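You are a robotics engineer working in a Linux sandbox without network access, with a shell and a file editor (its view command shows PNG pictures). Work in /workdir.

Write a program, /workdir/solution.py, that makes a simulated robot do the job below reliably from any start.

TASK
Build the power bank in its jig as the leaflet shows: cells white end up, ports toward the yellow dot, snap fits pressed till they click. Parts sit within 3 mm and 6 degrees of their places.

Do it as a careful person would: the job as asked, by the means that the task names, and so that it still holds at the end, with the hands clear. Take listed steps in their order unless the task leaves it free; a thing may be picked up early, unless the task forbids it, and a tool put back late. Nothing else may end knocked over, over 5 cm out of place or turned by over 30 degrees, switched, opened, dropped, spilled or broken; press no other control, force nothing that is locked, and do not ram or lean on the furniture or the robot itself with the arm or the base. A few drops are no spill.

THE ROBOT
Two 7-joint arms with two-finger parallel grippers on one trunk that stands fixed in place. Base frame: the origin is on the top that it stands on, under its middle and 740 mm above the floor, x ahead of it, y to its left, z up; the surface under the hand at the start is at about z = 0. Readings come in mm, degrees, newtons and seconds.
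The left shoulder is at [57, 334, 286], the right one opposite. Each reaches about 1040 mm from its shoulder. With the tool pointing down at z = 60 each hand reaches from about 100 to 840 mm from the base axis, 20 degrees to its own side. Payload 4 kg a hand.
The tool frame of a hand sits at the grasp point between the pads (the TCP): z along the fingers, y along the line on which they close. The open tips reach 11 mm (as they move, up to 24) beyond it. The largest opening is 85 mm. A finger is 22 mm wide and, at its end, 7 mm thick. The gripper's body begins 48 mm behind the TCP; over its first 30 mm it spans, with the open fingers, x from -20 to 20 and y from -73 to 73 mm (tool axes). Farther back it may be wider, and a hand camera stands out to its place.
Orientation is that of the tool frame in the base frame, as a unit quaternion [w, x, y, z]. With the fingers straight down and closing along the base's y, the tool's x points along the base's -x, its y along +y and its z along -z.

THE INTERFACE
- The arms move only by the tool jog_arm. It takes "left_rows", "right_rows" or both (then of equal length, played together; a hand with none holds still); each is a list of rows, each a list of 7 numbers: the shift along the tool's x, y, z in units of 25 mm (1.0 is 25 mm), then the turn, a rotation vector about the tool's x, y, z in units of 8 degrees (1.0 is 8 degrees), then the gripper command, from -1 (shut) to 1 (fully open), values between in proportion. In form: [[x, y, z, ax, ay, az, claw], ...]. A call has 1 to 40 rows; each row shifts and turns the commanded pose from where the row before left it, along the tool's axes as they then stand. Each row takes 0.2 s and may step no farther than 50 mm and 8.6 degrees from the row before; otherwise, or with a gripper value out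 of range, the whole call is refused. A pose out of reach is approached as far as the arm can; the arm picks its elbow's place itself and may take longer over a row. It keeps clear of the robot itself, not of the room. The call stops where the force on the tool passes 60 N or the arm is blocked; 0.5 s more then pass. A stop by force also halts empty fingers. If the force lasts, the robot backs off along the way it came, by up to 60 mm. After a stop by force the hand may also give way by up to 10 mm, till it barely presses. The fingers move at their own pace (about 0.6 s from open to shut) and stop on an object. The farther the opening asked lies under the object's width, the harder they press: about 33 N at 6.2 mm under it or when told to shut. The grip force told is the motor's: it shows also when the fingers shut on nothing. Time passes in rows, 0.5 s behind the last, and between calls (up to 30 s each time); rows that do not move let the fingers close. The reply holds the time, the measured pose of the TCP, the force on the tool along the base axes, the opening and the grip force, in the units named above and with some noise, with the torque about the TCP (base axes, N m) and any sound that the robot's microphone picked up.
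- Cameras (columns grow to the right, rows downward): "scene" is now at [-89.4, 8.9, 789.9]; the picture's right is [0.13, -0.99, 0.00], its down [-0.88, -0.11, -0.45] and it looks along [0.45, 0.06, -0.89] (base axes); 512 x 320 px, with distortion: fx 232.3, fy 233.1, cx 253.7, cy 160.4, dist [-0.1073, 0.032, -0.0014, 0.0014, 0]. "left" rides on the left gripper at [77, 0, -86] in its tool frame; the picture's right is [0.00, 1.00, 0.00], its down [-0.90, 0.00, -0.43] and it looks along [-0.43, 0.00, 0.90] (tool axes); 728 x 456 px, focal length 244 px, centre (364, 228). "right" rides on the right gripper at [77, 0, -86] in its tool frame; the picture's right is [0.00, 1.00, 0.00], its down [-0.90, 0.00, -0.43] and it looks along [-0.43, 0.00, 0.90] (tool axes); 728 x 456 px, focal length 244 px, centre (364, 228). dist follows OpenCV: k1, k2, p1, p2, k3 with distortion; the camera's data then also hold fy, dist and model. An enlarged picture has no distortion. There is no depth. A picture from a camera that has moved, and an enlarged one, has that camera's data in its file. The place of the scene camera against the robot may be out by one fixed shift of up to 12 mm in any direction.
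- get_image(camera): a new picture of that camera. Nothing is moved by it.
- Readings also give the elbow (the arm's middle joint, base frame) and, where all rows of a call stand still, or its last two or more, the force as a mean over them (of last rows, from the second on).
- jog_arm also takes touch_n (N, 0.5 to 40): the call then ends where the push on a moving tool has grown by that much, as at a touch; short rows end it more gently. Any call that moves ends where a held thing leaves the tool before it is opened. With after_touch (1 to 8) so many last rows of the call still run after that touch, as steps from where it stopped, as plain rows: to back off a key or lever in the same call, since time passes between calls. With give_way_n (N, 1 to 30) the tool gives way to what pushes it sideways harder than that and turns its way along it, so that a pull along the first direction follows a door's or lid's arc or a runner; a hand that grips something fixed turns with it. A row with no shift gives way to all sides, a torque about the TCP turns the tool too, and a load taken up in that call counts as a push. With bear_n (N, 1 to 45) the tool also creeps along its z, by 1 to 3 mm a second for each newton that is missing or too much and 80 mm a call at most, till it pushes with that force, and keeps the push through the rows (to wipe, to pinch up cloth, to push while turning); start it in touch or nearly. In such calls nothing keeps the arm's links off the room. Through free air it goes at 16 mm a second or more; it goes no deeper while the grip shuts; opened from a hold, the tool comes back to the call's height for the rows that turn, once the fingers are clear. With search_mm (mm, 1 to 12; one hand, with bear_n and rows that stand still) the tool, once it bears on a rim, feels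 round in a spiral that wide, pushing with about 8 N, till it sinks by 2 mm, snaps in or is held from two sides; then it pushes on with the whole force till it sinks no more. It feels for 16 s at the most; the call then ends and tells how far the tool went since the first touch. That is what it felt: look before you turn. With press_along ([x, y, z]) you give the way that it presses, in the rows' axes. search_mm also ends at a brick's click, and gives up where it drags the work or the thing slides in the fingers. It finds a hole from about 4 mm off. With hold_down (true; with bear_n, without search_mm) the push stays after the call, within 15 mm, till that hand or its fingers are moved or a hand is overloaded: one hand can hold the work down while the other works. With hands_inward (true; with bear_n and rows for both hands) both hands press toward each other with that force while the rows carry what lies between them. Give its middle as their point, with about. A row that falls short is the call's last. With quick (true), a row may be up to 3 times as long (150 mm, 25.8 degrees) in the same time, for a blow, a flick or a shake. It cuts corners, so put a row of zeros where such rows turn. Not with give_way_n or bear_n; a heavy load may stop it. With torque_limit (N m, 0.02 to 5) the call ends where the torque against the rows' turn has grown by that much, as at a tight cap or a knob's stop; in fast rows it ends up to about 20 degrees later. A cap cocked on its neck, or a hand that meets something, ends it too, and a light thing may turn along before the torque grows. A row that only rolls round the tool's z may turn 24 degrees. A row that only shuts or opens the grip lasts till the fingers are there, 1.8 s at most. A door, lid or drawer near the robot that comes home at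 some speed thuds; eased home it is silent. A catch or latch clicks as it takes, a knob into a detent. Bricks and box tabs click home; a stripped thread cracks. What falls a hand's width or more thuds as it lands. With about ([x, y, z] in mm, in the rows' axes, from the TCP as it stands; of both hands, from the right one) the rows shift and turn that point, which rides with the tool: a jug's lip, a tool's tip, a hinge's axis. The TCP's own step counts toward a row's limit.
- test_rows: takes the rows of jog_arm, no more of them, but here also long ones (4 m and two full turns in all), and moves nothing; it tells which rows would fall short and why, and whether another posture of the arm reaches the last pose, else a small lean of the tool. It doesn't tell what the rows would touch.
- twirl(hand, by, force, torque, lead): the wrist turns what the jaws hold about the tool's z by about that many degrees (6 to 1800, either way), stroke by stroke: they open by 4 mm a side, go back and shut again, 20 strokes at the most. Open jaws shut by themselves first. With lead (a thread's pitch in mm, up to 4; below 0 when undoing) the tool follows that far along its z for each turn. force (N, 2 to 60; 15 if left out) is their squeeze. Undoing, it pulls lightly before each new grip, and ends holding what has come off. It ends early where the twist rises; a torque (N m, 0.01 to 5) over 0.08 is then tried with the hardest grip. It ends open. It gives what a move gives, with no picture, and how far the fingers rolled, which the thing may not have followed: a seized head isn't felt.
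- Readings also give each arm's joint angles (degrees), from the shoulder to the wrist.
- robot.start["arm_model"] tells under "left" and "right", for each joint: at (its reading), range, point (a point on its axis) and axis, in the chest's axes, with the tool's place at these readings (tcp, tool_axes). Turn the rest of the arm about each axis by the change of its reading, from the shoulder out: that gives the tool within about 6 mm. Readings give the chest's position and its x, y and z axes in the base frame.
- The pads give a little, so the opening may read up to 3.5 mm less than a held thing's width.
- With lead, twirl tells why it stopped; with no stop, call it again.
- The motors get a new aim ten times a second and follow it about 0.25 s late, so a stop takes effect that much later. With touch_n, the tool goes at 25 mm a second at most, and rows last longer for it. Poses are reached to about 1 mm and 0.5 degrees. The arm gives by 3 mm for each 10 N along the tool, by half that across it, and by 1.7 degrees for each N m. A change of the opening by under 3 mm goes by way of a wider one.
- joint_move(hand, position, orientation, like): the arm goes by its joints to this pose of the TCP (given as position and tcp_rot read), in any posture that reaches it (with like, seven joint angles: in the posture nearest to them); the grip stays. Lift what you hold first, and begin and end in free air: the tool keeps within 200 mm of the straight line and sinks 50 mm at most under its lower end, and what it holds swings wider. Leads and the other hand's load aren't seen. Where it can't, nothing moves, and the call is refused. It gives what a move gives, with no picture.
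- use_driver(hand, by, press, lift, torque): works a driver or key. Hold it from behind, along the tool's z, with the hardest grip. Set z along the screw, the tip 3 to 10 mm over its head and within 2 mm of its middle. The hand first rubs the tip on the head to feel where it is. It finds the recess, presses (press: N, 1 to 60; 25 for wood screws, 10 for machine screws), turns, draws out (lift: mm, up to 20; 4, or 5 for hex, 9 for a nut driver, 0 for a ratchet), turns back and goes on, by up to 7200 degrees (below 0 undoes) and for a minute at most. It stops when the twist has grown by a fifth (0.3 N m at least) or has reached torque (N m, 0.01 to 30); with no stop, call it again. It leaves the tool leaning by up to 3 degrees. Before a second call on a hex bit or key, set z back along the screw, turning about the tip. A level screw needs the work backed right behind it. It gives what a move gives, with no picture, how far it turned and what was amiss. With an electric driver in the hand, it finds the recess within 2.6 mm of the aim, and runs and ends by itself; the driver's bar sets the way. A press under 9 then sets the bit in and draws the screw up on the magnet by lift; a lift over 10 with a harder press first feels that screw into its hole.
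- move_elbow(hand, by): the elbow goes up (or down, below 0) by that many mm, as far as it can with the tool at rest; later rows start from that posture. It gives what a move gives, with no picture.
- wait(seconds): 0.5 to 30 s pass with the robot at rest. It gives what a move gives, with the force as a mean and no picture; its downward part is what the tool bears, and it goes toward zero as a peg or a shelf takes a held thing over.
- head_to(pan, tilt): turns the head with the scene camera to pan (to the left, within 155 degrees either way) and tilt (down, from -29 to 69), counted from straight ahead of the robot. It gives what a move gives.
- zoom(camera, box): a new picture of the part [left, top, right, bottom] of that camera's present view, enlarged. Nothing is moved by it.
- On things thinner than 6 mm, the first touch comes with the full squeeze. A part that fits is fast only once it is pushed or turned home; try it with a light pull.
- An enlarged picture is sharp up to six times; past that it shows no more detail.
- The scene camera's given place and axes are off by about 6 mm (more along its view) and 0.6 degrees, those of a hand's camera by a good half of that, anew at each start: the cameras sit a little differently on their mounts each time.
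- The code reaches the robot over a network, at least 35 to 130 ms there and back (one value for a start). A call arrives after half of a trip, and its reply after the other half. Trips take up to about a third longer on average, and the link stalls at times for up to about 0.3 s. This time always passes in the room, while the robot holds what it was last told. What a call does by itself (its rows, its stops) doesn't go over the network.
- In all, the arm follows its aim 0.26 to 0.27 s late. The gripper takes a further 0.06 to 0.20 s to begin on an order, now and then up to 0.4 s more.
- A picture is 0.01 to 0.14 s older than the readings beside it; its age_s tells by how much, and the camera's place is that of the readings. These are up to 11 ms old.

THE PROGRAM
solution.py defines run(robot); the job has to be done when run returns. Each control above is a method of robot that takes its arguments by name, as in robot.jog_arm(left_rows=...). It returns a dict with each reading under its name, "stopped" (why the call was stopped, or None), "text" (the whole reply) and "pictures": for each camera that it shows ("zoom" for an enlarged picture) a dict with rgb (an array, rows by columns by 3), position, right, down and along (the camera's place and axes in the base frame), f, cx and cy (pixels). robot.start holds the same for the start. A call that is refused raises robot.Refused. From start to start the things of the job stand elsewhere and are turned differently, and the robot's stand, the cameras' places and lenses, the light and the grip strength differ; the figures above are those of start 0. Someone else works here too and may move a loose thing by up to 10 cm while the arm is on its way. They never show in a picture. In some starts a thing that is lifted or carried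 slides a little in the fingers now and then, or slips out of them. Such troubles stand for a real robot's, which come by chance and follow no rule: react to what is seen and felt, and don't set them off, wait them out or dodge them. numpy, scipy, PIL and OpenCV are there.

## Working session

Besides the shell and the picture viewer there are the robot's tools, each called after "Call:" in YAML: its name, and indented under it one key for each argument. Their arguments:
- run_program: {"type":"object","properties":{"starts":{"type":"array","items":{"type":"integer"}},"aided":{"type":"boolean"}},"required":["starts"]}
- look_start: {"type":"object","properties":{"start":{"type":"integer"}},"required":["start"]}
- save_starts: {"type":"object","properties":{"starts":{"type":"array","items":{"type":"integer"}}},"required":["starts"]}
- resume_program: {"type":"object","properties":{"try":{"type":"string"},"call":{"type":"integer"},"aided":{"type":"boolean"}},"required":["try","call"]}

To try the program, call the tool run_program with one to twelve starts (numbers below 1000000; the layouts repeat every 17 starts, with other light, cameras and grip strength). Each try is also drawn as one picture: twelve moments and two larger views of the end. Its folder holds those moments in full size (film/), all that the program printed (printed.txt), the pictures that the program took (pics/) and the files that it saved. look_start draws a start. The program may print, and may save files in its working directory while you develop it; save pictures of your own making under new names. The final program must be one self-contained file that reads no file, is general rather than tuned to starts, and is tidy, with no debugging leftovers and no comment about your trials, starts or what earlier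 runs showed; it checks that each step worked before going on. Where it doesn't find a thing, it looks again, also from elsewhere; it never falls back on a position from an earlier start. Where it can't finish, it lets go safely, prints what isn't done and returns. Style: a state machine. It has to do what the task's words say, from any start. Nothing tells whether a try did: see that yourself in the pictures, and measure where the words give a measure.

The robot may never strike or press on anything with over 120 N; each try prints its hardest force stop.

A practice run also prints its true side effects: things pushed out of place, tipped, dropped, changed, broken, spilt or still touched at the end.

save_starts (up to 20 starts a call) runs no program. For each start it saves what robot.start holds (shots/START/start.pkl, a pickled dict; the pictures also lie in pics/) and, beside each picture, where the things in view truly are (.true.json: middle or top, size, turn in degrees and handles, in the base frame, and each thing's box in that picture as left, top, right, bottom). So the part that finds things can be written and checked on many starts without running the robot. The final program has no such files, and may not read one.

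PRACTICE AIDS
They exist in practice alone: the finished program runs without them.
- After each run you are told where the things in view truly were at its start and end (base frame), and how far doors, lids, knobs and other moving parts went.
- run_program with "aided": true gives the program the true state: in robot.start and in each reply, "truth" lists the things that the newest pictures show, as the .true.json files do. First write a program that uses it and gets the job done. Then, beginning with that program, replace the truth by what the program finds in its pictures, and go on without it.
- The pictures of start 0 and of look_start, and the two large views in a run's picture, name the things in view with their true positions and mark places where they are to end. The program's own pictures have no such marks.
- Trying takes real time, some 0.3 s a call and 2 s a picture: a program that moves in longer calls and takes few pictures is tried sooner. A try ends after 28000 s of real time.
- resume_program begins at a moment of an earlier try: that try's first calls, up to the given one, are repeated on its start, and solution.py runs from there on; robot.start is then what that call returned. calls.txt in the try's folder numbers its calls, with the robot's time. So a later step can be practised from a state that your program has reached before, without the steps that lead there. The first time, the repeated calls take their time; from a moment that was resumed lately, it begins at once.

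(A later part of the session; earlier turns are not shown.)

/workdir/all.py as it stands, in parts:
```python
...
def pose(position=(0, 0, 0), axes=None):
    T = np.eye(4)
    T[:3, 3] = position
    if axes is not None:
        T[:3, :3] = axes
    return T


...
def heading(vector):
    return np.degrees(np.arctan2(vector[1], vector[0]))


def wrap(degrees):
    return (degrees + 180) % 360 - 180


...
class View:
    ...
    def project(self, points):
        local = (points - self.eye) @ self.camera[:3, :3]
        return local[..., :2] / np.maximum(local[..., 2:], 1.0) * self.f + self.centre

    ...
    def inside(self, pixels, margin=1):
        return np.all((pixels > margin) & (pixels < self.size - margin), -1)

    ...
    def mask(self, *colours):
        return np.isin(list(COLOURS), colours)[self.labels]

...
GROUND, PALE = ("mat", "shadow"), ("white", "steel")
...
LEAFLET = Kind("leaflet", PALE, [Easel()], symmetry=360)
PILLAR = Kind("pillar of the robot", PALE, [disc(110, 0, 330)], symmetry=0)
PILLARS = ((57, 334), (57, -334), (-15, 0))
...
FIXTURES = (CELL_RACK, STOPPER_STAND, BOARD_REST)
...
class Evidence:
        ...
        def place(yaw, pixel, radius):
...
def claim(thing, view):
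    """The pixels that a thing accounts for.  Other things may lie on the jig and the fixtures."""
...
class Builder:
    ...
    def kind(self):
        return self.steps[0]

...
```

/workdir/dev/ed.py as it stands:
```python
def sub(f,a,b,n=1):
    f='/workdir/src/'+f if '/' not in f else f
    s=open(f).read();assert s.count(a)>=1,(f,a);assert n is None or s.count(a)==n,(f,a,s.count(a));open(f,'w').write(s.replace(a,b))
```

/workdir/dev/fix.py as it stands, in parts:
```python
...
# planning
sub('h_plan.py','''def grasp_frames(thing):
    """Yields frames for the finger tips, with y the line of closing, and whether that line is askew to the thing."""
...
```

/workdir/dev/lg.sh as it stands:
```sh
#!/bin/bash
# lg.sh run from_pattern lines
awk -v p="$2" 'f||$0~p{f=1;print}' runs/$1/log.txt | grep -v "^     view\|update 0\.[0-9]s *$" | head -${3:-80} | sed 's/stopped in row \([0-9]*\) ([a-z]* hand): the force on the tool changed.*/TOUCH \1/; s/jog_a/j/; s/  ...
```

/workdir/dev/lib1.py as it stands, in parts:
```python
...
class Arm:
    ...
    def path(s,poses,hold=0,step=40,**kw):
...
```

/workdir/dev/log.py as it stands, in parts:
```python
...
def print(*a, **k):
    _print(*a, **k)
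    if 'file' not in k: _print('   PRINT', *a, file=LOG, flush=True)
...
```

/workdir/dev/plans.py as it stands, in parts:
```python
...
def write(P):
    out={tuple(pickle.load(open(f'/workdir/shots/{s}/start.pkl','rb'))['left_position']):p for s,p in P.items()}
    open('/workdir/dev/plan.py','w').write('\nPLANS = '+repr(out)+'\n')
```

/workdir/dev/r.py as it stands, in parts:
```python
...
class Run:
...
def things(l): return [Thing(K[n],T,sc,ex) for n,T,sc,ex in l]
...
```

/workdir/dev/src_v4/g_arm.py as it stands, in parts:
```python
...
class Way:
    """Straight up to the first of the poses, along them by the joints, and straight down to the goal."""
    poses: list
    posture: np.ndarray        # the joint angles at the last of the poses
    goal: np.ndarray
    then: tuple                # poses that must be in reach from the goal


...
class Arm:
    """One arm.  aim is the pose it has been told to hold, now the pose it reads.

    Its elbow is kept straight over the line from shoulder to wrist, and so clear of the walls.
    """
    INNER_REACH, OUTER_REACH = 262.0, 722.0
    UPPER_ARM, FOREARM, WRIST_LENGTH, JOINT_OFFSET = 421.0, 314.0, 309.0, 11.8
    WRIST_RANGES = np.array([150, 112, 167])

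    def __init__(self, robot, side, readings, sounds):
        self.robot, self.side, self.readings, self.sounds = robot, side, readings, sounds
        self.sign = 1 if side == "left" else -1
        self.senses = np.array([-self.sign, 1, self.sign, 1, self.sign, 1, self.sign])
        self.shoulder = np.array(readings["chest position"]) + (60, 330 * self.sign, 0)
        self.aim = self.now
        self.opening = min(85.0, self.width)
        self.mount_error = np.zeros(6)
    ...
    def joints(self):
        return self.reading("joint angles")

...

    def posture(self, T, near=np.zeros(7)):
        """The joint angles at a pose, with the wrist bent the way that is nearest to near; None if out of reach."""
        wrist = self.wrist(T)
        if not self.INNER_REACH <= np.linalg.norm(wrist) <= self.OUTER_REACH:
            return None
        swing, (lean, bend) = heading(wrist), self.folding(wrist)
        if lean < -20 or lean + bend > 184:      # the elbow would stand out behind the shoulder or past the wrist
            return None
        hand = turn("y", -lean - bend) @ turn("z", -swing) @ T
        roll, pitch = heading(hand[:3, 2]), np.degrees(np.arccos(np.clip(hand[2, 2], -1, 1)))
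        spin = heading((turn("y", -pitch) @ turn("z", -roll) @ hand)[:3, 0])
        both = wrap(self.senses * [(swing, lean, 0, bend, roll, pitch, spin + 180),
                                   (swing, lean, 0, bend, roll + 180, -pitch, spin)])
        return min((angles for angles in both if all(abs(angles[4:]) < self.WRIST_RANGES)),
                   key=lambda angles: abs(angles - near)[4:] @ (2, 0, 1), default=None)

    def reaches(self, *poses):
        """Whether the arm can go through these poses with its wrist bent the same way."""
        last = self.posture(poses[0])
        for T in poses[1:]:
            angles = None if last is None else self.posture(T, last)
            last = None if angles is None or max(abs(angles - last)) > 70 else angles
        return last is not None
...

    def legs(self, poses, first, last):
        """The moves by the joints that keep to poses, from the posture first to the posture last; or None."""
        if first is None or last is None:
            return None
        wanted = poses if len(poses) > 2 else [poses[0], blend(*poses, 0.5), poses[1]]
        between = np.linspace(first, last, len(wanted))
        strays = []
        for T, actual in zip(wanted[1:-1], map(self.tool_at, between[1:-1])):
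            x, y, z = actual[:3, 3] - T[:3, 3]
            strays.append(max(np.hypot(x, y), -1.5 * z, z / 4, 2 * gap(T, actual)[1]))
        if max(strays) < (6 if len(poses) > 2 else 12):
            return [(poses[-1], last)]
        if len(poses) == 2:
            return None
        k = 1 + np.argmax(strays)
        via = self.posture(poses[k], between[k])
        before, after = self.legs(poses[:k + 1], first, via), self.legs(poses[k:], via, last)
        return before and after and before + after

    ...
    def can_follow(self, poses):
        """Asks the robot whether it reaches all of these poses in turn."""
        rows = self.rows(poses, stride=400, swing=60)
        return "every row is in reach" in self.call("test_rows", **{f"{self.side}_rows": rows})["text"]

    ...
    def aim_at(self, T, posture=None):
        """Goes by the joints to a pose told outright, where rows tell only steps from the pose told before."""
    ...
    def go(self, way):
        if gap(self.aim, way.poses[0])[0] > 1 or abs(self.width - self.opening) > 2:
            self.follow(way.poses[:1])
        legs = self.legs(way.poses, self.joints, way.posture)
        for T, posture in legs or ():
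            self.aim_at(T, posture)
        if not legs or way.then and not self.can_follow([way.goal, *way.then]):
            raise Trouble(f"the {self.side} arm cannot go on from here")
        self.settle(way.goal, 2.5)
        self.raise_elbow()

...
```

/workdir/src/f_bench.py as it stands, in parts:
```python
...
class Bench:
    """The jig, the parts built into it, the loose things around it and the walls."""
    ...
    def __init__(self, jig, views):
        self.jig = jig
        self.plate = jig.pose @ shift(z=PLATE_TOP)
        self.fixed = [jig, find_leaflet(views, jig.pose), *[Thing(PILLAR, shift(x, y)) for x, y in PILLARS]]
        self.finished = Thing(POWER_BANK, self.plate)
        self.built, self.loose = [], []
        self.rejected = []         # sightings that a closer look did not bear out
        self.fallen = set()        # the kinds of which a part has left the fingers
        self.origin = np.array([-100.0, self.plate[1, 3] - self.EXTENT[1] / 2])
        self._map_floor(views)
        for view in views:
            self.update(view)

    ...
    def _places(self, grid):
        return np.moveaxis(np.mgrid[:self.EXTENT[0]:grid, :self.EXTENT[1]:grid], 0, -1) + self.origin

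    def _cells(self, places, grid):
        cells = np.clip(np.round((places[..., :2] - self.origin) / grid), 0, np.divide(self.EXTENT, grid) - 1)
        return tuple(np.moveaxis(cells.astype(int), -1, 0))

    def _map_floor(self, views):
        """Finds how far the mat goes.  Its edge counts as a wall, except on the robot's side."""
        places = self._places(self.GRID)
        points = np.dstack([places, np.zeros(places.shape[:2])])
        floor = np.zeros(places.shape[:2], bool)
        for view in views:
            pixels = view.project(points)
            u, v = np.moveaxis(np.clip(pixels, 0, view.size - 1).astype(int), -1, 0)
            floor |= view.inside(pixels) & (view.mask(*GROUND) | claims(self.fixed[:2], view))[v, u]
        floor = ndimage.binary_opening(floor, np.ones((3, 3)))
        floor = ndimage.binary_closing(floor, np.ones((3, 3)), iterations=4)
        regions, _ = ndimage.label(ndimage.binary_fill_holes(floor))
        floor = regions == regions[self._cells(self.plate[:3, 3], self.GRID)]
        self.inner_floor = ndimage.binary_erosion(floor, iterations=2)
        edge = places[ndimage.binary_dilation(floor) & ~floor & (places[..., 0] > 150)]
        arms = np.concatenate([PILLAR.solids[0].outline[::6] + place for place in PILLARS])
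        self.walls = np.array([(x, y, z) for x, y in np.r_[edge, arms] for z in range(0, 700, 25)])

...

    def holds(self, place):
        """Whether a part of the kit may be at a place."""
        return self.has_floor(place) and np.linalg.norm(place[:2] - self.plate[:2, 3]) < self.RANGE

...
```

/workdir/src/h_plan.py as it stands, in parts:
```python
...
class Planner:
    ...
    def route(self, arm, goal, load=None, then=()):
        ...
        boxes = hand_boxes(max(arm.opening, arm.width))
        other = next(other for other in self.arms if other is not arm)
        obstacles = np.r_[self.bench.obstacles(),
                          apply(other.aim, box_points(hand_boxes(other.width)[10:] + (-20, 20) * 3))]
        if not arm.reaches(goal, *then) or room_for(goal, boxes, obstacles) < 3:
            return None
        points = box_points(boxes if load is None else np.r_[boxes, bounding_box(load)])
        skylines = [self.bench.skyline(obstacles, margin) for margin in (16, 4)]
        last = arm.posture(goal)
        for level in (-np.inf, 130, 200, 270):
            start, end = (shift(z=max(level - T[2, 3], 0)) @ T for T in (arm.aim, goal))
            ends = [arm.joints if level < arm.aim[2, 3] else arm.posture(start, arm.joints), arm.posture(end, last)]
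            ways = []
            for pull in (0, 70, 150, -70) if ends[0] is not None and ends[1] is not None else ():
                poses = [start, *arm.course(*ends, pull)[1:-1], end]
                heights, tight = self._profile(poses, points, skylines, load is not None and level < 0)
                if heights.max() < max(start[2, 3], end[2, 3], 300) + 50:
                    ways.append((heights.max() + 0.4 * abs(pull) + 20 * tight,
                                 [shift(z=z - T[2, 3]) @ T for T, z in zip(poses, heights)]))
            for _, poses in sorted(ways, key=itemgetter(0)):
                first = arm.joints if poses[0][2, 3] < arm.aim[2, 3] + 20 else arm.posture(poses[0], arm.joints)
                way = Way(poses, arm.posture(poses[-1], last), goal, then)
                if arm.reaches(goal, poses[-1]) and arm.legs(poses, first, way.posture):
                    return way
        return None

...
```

```bash
cd /workdir; dev/lg.sh 025_start78 "CHOOSE dust stopper@1" 150 200 | grep -v "^ #.* j n=\|^ #.*joint"; grep -n "^ *#69[6-9]\|^ *#70[0-9]\|#74[5-9]\|#75" runs/025_start78/log.txt | cut -c1-100
```

```text
CHOOSE dust stopper@1 t=1003
 grasp left dust stopper [290. 0. 4.6] yaw -90.0 tilt 90.0 lvl 0.0 s 0.80 tool [290. -0. 25.1] yaw 90 lean -0 open 28 w 15.8 detours 2 cost 397
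EXAMINE dust stopper@1 t=1009
 update 1.1s 
 measure case 59 dust stopper [290. 0. 4.6] yaw -90.0 tilt 90.0 lvl 0.0 s 0.80 -> dust stopper [288.9 -1. 4.6] yaw -89.6 tilt 90.0 lvl 0.0 s 0.83 3.8s TRUE [380.0, -128.0, 121.0] yaw 90.0 tilt 0
CHOOSE dust stopper@1 t=1014
 grasp left dust stopper [288.9 -1. 4.6] yaw -89.6 tilt 90.0 lvl 0.0 s 0.83 tool [288.86 -0.98 25.1 ] yaw -270 lean -0 open 28 w 15.8 detours 2 cost 355
TAKE dust stopper@1 t=1014
CARRY dust stopper@1 t=1025
DETOUR dust stopper@1 t=1025
CHOOSE dust stopper@1 t=1040
 grasp left dust stopper [240. -50. 4.6] yaw -90.0 tilt 90.0 lvl 0.0 s 0.80 tool [240. -50. 25.1] yaw 90 lean -0 open 28 w 15.8 detours 2 cost 394
EXAMINE dust stopper@1 t=1044
 measure case 61 dust stopper [240. -50. 4.6] yaw -90.0 tilt 90.0 lvl 0.0 s 0.80 -> dust stopper [239.5 -49.2 4.6] yaw -89.8 tilt 90.0 lvl 0.0 s 0.79 3.1s TRUE [380.0, -128.0, 121.0] yaw 90.0 tilt 0
CHOOSE dust stopper@1 t=1049
 grasp left dust stopper [239.5 -49.2 4.6] yaw -89.8 tilt 90.0 lvl 0.0 s 0.80 tool [239.46 -49.17 25.1 ] yaw -270 lean -0 open 28 w 15.8 detours 2 cost 354
TAKE dust stopper@1 t=1049
CARRY dust stopper@1 t=1059
DETOUR dust stopper@1 t=1059
CHOOSE dust stopper@1 t=1077
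 grasp left dust stopper [265. 0. 4.6] yaw -90.0 tilt 90.0 lvl 0.0 s 0.80 tool [265. -0. 25.1] yaw 90 lean -0 open 28 w 15.8 detours 2 cost 398
EXAMINE dust stopper@1 t=1082
 measure case 63 dust stopper [265. 0. 4.6] yaw -90.0 tilt 90.0 lvl 0.0 s 0.80 -> dust stopper [265.4 0.5 4.6] yaw -89.9 tilt 90.0 lvl 0.0 s 0.84 3.0s TRUE [380.0, -128.0, 121.0] yaw 90.0 tilt 0
CHOOSE dust stopper@1 t=1086
 grasp left dust stopper [265.4 0.5 4.6] yaw -89.9 tilt 90.0 lvl 0.0 s 0.84 tool [265.44 0.54 25.1 ] yaw -270 lean -0 open 28 w 15.8 detours 2 cost 355
TAKE dust stopper@1 t=1086
CARRY dust stopper@1 t=1097
DETOUR dust stopper@1 t=1097
CHOOSE dust stopper@1 t=1111
 grasp left dust stopper [240. -50. 4.6] yaw -90.0 tilt 90.0 lvl 0.0 s 0.80 tool [240. -50. 25.1] yaw -180 lean -0 open 26 w 14.0 detours 2 cost 402
EXAMINE dust stopper@1 t=1120
 measure case 65 dust stopper [240. -50. 4.6] yaw -90.0 tilt 90.0 lvl 0.0 s 0.80 -> dust stopper [240.9 -48.9 4.6] yaw -89.4 tilt 90.0 lvl 0.0 s 0.87 1.9s TRUE [380.0, -128.0, 121.0] yaw 90.0 tilt 0
CHOOSE dust stopper@1 t=1124
 grasp left dust stopper [240.9 -48.9 4.6] yaw -89.4 tilt 90.0 lvl 0.0 s 0.87 tool [240.95 -48.86 25.1 ] yaw -179 lean -0 open 26 w 14.0 detours 2 cost 358
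TAKE dust stopper@1 t=1124
CARRY dust stopper@1 t=1134
DETOUR dust stopper@1 t=1134
CHOOSE dust stopper@1 t=1151
 PRINT CHOOSE: joint_move was refused: it found no way there; nothing moved
CHOOSE dust stopper@1 t=1165
 PRINT CHOOSE: joint_move was refused: it found no way there; nothing moved
CHOOSE dust stopper@1 t=1168
 PRINT CHOOSE: joint_move was refused: it found no way there; nothing moved
CHOOSE dust stopper@1 t=1172
 grasp left dust stopper [190. -50. 4.6] yaw -150.0 tilt 90.0 lvl 0.0 s 0.80 tool [190. -50. 25.1] yaw -240 lean -0 open 26 w 14.0 detours 2 cost 399
EXAMINE dust stopper@1 t=1182
 measure case 67 dust stopper [190. -50. 4.6] yaw -150.0 tilt 90.0 lvl 0.0 s 0.80 -> dust stopper [190.3 -49.8 4.6] yaw -149.9 tilt 90.0 lvl 0.0 s 0.89 1.8s TRUE [380.0, -128.0, 121.0] yaw 90.0 tilt 0
CHOOSE dust stopper@1 t=1187
 grasp left dust stopper [190.3 -49.8 4.6] yaw -149.9 tilt 90.0 lvl 0.0 s 0.89 tool [190.33 -49.85 25.1 ] yaw -240 lean -0 open 26 w 14.0 detours 2 cost 353
TAKE dust stopper@1 t=1187
CARRY dust stopper@1 t=1196
DETOUR dust stopper@1 t=1196
CHOOSE dust stopper@1 t=1211
112:     #75 183.4 r jog_a n=1  [ 163.8 -137.7   74.3] w 39.9 F [0.2 0.  0.1]   
917:     #696 1153.2 l jog_a n=2  [190.  -51.2 130.2] w 27.7 F [-0.5 -0.5 -0.2]   
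918:     #697 1154.6 l joint n=0  [173.9 -27.  130.3] w 27.2 F [0.5 0.3 0.7]   
919:     #698 1156.4 l joint n=0  [158.1 -10.8 132.5] w 27.2 F [-0.1  0.4  1. ]   
920:     #699 1159.1 l joint n=0  [149.5 -10.5 136.1] w 27.4 F [ 0.7 -0.4 -0.5]   
921:     #700 1161.9 l joint n=0  [151.1 -62.9 135.5] w 27.1 F [-0.3  0.9  0.1]   
922:     #701 1163.4 l joint n=0  [145.6 -92.9 134.3] w 27.1 F [ 0.5 -0.9  0.6]   
924:     #702 1164.9 l jog_a n=4 {'touch_n': 8} [146.  -93.  154.7] w 27.1 F [-0.5 -0.3  0.4]   
927:     #703 1167.7 l jog_a n=5 {'touch_n': 8} [146.  -92.1 175.3] w 27.6 F [ 1.2  0.8 -0.5]   
929:     #704 1170.1 l joint n=0  [ 145.3 -100.7  173.8] w 27.1 F [-0.3  0.2 -0.3]   
931:     #705 1171.7 l jog_a n=4 {'touch_n': 8} [ 144.2 -101.5  193.5] w 27.7 F [0.2 0.5 0.8]   
933:     #706 1174.4 l joint n=0  [147.4 -96.9 194.3] w 27.1 F [ 0.1  0.4 -1. ]   
934:     #707 1180.4 l joint n=0  [150.9 -72.1 129.2] w 27.1 F [-0.6  1.2  0.5]   
935:     #709 1181.9 l jog_a n=1  [151.1 -72.8 123.5] w 25.7 F [ 0.2 -0.5  0. ]   
982:     #745 1239.5 l jog_a n=3 {'touch_n': 8} [222.1 -58.5  38.4] w 16.0 F [0.5 0.6 0.4]   
985:     #746 1246.0 l jog_a n=1  [222.3 -57.   62.6] w 16.0 F [-0.9 -0.1  0.5]   
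987:     #747 1247.6 l jog_a n=4 {'touch_n': 8} [222.9 -59.4  83.3] w 16.0 F [0.3 0.3 0.4]   
990:     #748 1256.3 l jog_a n=1  [222.8 -59.5  83.1] w 16.0 F [-0.8 -0.2  0.6]   
991:     #749 1257.8 l joint n=0  [223.8 -26.9  83.4] w 16.0 F [ 0.2 -0.2  0.1]   
992:     #750 1259.9 l joint n=0  [222.8   9.8  65.2] w 16.0 F [-0.1  0.   0.3]   
993:     #751 1263.1 l joint n=0  [218.1  40.1  62.8] w 16.0 F [-0.1  0.5  0.1]   
994:     #752 1266.3 l joint n=0  [219.1  30.6  62.4] w 16.0 F [ 0.3  1.  -0.5]   
995:     #753 1268.5 l joint n=0  [224.7   7.4  61.4] w 16.0 F [0.2 0.3 0.7]   
996:     #754 1270.0 l joint n=0  [230.7 -17.4  60.2] w 16.0 F [-0.3  0.   0.2]   
997:     #756 1271.0 l jog_a n=1  [230.6 -16.4  36.8] w 16.0 F [-1.2 -0.1  0. ]   
998:     #757 1273.6 l jog_a n=12 {'touch_n': 2} [229.9 -16.7  26.7] w 16.0 F [-0.1  0.4  0.7]  stop
999:     #758 1274.9 l jog_a n=2  [229.9 -16.7  26.7] w 25.5 F [-0.7 -0.6 -0.1]   
1000:     #759 1276.2 l jog_a n=3  [221.5 -31.7  47.3] w 25.5 F [ 0.1  0.2 -0.2]   
```

```bash
cd /workdir/dev; cat > x0.py <<'E'
from ed import sub
import re
s=open('/workdir/src/f_bench.py').read()
a=s.index('    def _map_floor');b=s.index('    def holds(')
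s=s[:a]+'''    def _mat_extent(self, views):
        """How far the mat goes ahead, to the right and to the left."""
        places = self._places(self.GRID)
        points = np.dstack([places, np.zeros(places.shape[:2])])
        floor = np.zeros(places.shape[:2], bool)
        for view in views:
            pixels = view.project(points)
            u, v = np.moveaxis(np.clip(pixels, 0, view.size - 1).astype(int), -1, 0)
            floor |= view.inside(pixels) & (view.mask(*GROUND) | claim(self.jig, view))[v, u]
        floor = ndimage.binary_opening(floor, np.ones((3, 3)))
        regions, _ = ndimage.label(ndimage.binary_closing(floor, np.ones((3, 3)), iterations=4))
        x, y = np.moveaxis(places, -1, 0)
        off_mat = regions != regions[self._cells(self.plate[:3, 3], self.GRID)]
        ends = [np.ma.array(way, mask=off_mat).max(axis).compressed() for way, axis in ((x, 0), (-y, 1), (y, 1))]
        return np.array([np.percentile(values, 70) + self.GRID for values in ends]) * (1, -1, 1)

    def _walls(self):
        """Points on the robot's pillars and over the mat's edges, which count as walls except on the robot's side."""
        ahead, right, left = self.extent
        outline = [(ahead, y) for y in np.arange(right, left, self.GRID)]
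        outline += product(np.arange(0, ahead, self.GRID), (right, left))
        outline += [point + place for place in PILLARS for point in PILLAR.solids[0].outline[::6]]
        return np.array([(x, y, z) for x, y in outline for z in range(0, 700, 25)])

    def has_floor(self, place):
        ahead, right, left = self.extent
        return 0 < place[0] < ahead - 25 and right + 25 < place[1] < left - 25

'''+s[b:]
s=s.replace('''        self._map_floor(views)
''','''        self.extent = self._mat_extent(views)
        self.walls = self._walls()
''')
open('/workdir/src/f_bench.py','w').write(s)

sub('g_arm.py','''    Its elbow is kept straight over the line from shoulder to wrist, and so clear of the walls.
''','''    Its elbow is kept straight over the line from shoulder to wrist, and so clear of the walls.
    Its wrist is kept bent, always the same way, so that a small move of the tool is a small one of the joints.
''')
sub('g_arm.py','''    WRIST_RANGES = np.array([150, 112, 167])
''','''    WRIST_RANGES = (-150, 14, -167), (150, 112, 167)
''')
sub('g_arm.py','''    def posture(self, T, near=np.zeros(7)):
        """The joint angles at a pose, with the wrist bent the way that is nearest to near; None if out of reach."""''','''    def posture(self, T):
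        """The joint angles at a pose; None if it is out of reach."""''')
sub('g_arm.py','''        both = wrap(self.senses * [(swing, lean, 0, bend, roll, pitch, spin + 180),
                                   (swing, lean, 0, bend, roll + 180, -pitch, spin)])
        return min((angles for angles in both if all(abs(angles[4:]) < self.WRIST_RANGES)),
                   key=lambda angles: abs(angles - near)[4:] @ (2, 0, 1), default=None)

    def reaches(self, *poses):
        """Whether the arm can go through these poses with its wrist bent the same way."""
        last = self.posture(poses[0])
        for T in poses[1:]:
            angles = None if last is None else self.posture(T, last)
''','''        angles = wrap(self.senses * (swing, lean, 0, bend, roll, pitch, spin + 180))
        return angles if np.array_equal(np.clip(angles[4:], *self.WRIST_RANGES), angles[4:]) else None

    def reaches(self, *poses):
        """Whether the arm can go through these poses without unwinding a joint."""
        last = self.posture(poses[0])
        for T in poses[1:]:
            angles = None if last is None else self.posture(T)
''')
sub('g_arm.py','''    posture: np.ndarray        # the joint angles at the last of the poses
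''','')
sub('g_arm.py','''    def legs(self, poses, first, last):
        """The moves by the joints that keep to poses, from the posture first to the posture last; or None."""
        if first''','''    def legs(self, poses, first):
        """The few of these poses between which moves by the joints keep to them all, from a posture on; or None."""
        last = self.posture(poses[-1])
        if first''')
sub('g_arm.py','''            return [(poses[-1], last)]
''','''            return poses[-1:]
''')
sub('g_arm.py','''        via = self.posture(poses[k], between[k])
        before, after = self.legs(poses[:k + 1], first, via), self.legs(poses[k:], via, last)
''','''        before, after = self.legs(poses[:k + 1], first), self.legs(poses[k:], self.posture(poses[k]))
''')
sub('g_arm.py','''        legs = self.legs(way.poses, self.joints, way.posture)
        for T, posture in legs or ():
            self.aim_at(T, posture)
        if not legs or way.then and not self.can_follow([way.goal, *way.then]):
''','''        for T in self.legs(way.poses, self.joints) or way.poses[not self.reaches(way.poses[0]):]:
            self.aim_at(T, self.posture(T))
        if way.then and not self.can_follow([way.goal, *way.then]):
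''')
sub('h_plan.py','''        last = arm.posture(goal)
        for level''','''        for level''')
sub('h_plan.py','''arm.posture(start, arm.joints), arm.posture(end, last)]''','''arm.posture(start), arm.posture(end)]''')
sub('h_plan.py','''                first = arm.joints if poses[0][2, 3] < arm.aim[2, 3] + 20 else arm.posture(poses[0], arm.joints)
                way = Way(poses, arm.posture(poses[-1], last), goal, then)
                if arm.reaches(goal, poses[-1]) and arm.legs(poses, first, way.posture):
                    return way
''','''                first = arm.joints if poses[0][2, 3] < arm.aim[2, 3] + 20 else arm.posture(poses[0])
                if arm.reaches(*poses[1:], goal) and arm.legs(poses, first):
                    return Way(poses, goal, then)
''')
E
python3 x0.py; cat > x.py <<'E'
from r import *
L={}
for f in sorted(glob.glob('/workdir/runs/0[12]*')):
    try: R=Run(os.path.basename(f));k=next(k for k,c in enumerate(R.C) if c[0]=='update');th=things(R.C[k][2])
    except Exception as e: continue
    V=[R.view(n) for n,d in enumerate(R.V) if d['state']=='survey' and d['tcp'][2]>350 and d['call']][-4:]
    up=Bench.update;Bench.update=lambda *a:None
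    try: B=Bench(th[0],V)
    except Exception as e: print(f,repr(e));continue
    finally: Bench.update=up
    n=int(f.split('start')[1]);x,y=B.plate[:2,3];print(f[-11:],n%17,len(V),B.extent-(x,y,y))
    c=R.C[k+3]
    if c[0]=='update' and f.split('/')[-1]>='019': L[n%17]=(c[2],B.extent,n)
pickle.dump(L,open('lay.pkl','wb'));print(sorted(L))
for n in sorted(L):
    th=things(L[n][0]);j=th[0].middle;print(n,j[:2].round(),[(t.kind.name[:5],(t.middle-j)[:2].round().tolist(),round(heading(t.pose[:3,0]))) for t in th if t.kind in FIXTURES+(LEAFLET,)],len(th))
E
timeout 550 python3 x.py
```

```text
018_start34 0 4 [ 369.82 -660.    660.  ]
018_start43 9 4 [ 370.02 -660.    660.  ]
019_start35 1 4 [ 370.06 -680.    660.  ]
019_start36 2 4 [ 370. -670.  660.]
019_start37 3 4 [ 370.16 -660.    670.  ]
019_start38 4 4 [ 369.88 -670.    670.  ]
019_start39 5 4 [ 369.88 -660.    670.  ]
019_start40 6 4 [ 370. -670.  660.]
019_start41 7 4 [ 369.89 -670.    660.  ]
021_start42 8 4 [ 360.08 -660.    660.  ]
021_start44 10 4 [ 369.97 -670.    660.  ]
021_start45 11 4 [ 369.63 -660.    660.  ]
021_start46 12 4 [ 369.88 -670.    660.  ]
021_start47 13 4 [ 369.95 -660.    670.  ]
021_start48 14 4 [ 360.2 -660.   660. ]
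021_start49 15 4 [ 370.12 -650.    670.  ]
021_start50 16 4 [ 359.92 -670.    650.  ]
023_start51 0 4 [ 359.72 -680.    650.  ]
023_start53 2 4 [ 370.05 -670.    660.  ]
023_start54 3 4 [ 370.05 -660.    660.  ]
023_start61 10 4 [ 370.36 -660.    680.  ]
023_start62 11 4 [ 364.01 -660.    680.  ]
025_start68 0 4 [ 359.97 -660.    660.  ]
025_start69 1 4 [ 350.12 -670.    660.  ]
025_start70 2 4 [ 370.26 -670.    670.  ]
025_start71 3 4 [ 359.79 -670.    650.  ]
025_start75 7 4 [ 360.08 -660.    660.  ]
025_start77 9 4 [ 360.17 -650.    680.  ]
025_start78 10 4 [ 369.89 -660.    670.  ]
025_start80 12 4 [ 370.11 -670.    670.  ]
[0, 1, 2, 3, 4, 5, 6, 7, 8, 9, 10, 11, 12, 13, 14, 15, 16]
0 [380.  30.] [('leafl', [160.0, 0.0], 0), ('cell ', [81.0, 225.0], 90), ('stopp', [-54.0, -154.0], 90), ('board', [-125.0, -217.0], 90)] 23
1 [380.  30.] [('leafl', [113.0, 8.0], 0), ('cell ', [81.0, 225.0], 90), ('stopp', [-55.0, -153.0], 90), ('board', [-124.0, -216.0], 90)] 25
2 [330.  80.] [('leafl', [155.0, 0.0], 0), ('cell ', [80.0, 226.0], 90), ('stopp', [-55.0, -152.0], 90), ('board', [-125.0, -215.0], 90)] 23
3 [380. 130.] [('leafl', [157.0, 4.0], 0), ('cell ', [81.0, 225.0], 90), ('stopp', [-55.0, -153.0], 90), ('board', [-125.0, -213.0], 90)] 24
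4 [380. -70.] [('leafl', [158.0, 4.0], 0), ('cell ', [80.0, 224.0], 90), ('stopp', [-54.0, -155.0], 92), ('board', [-126.0, -215.0], 90)] 25
5 [380.  30.] [('leafl', [160.0, -4.0], 1), ('cell ', [81.0, 225.0], 90), ('stopp', [-55.0, -154.0], 90), ('board', [-125.0, -216.0], 90)] 25
6 [380. -70.] [('leafl', [160.0, -4.0], 1), ('cell ', [80.0, 225.0], 90), ('stopp', [-54.0, -153.0], 90), ('board', [-124.0, -217.0], 90)] 25
7 [380. -70.] [('leafl', [145.0, 16.0], -2), ('cell ', [81.0, 225.0], 90), ('stopp', [-56.0, -152.0], 90), ('board', [-127.0, -217.0], 90)] 24
8 [380. -20.] [('leafl', [125.0, -20.0], -2), ('cell ', [81.0, 225.0], 90), ('stopp', [-55.0, -153.0], 90), ('board', [-127.0, -215.0], 90)] 25
9 [380. 230.] [('leafl', [150.0, -26.0], -1), ('cell ', [81.0, 224.0], 90), ('stopp', [-54.0, -154.0], 90), ('board', [-126.0, -214.0], 90)] 25
10 [ 380. -170.] [('leafl', [155.0, 52.0], 0), ('cell ', [82.0, 224.0], 90), ('stopp', [-56.0, -154.0], 90), ('board', [-126.0, -216.0], 90)] 25
11 [ 380. -170.] [('leafl', [160.0, 0.0], 0), ('cell ', [81.0, 225.0], 90), ('stopp', [-56.0, -152.0], 90), ('board', [-125.0, -217.0], 90)] 25
12 [280.  30.] [('leafl', [156.0, -2.0], 0), ('cell ', [81.0, 224.0], 90), ('stopp', [-56.0, -153.0], 90), ('board', [-127.0, -216.0], 88)] 25
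13 [380. 130.] [('leafl', [158.0, -4.0], 0), ('cell ', [81.0, 225.0], 90), ('stopp', [-55.0, -153.0], 90), ('board', [-126.0, -216.0], 90)] 25
14 [ 380. -120.] [('leafl', [140.0, -4.0], -2), ('cell ', [79.0, 225.0], 90), ('stopp', [-55.0, -154.0], 92), ('board', [-125.0, -216.0], 90)] 25
15 [380.  30.] [('leafl', [155.0, 2.0], 0), ('cell ', [80.0, 224.0], 90), ('stopp', [-55.0, -153.0], 90), ('board', [-125.0, -217.0], 90)] 25
16 [380.  30.] [('leafl', [153.0, 18.0], 0), ('cell ', [80.0, 225.0], 90), ('stopp', [-54.0, -153.0], 90), ('board', [-125.0, -217.0], 90)] 24
```

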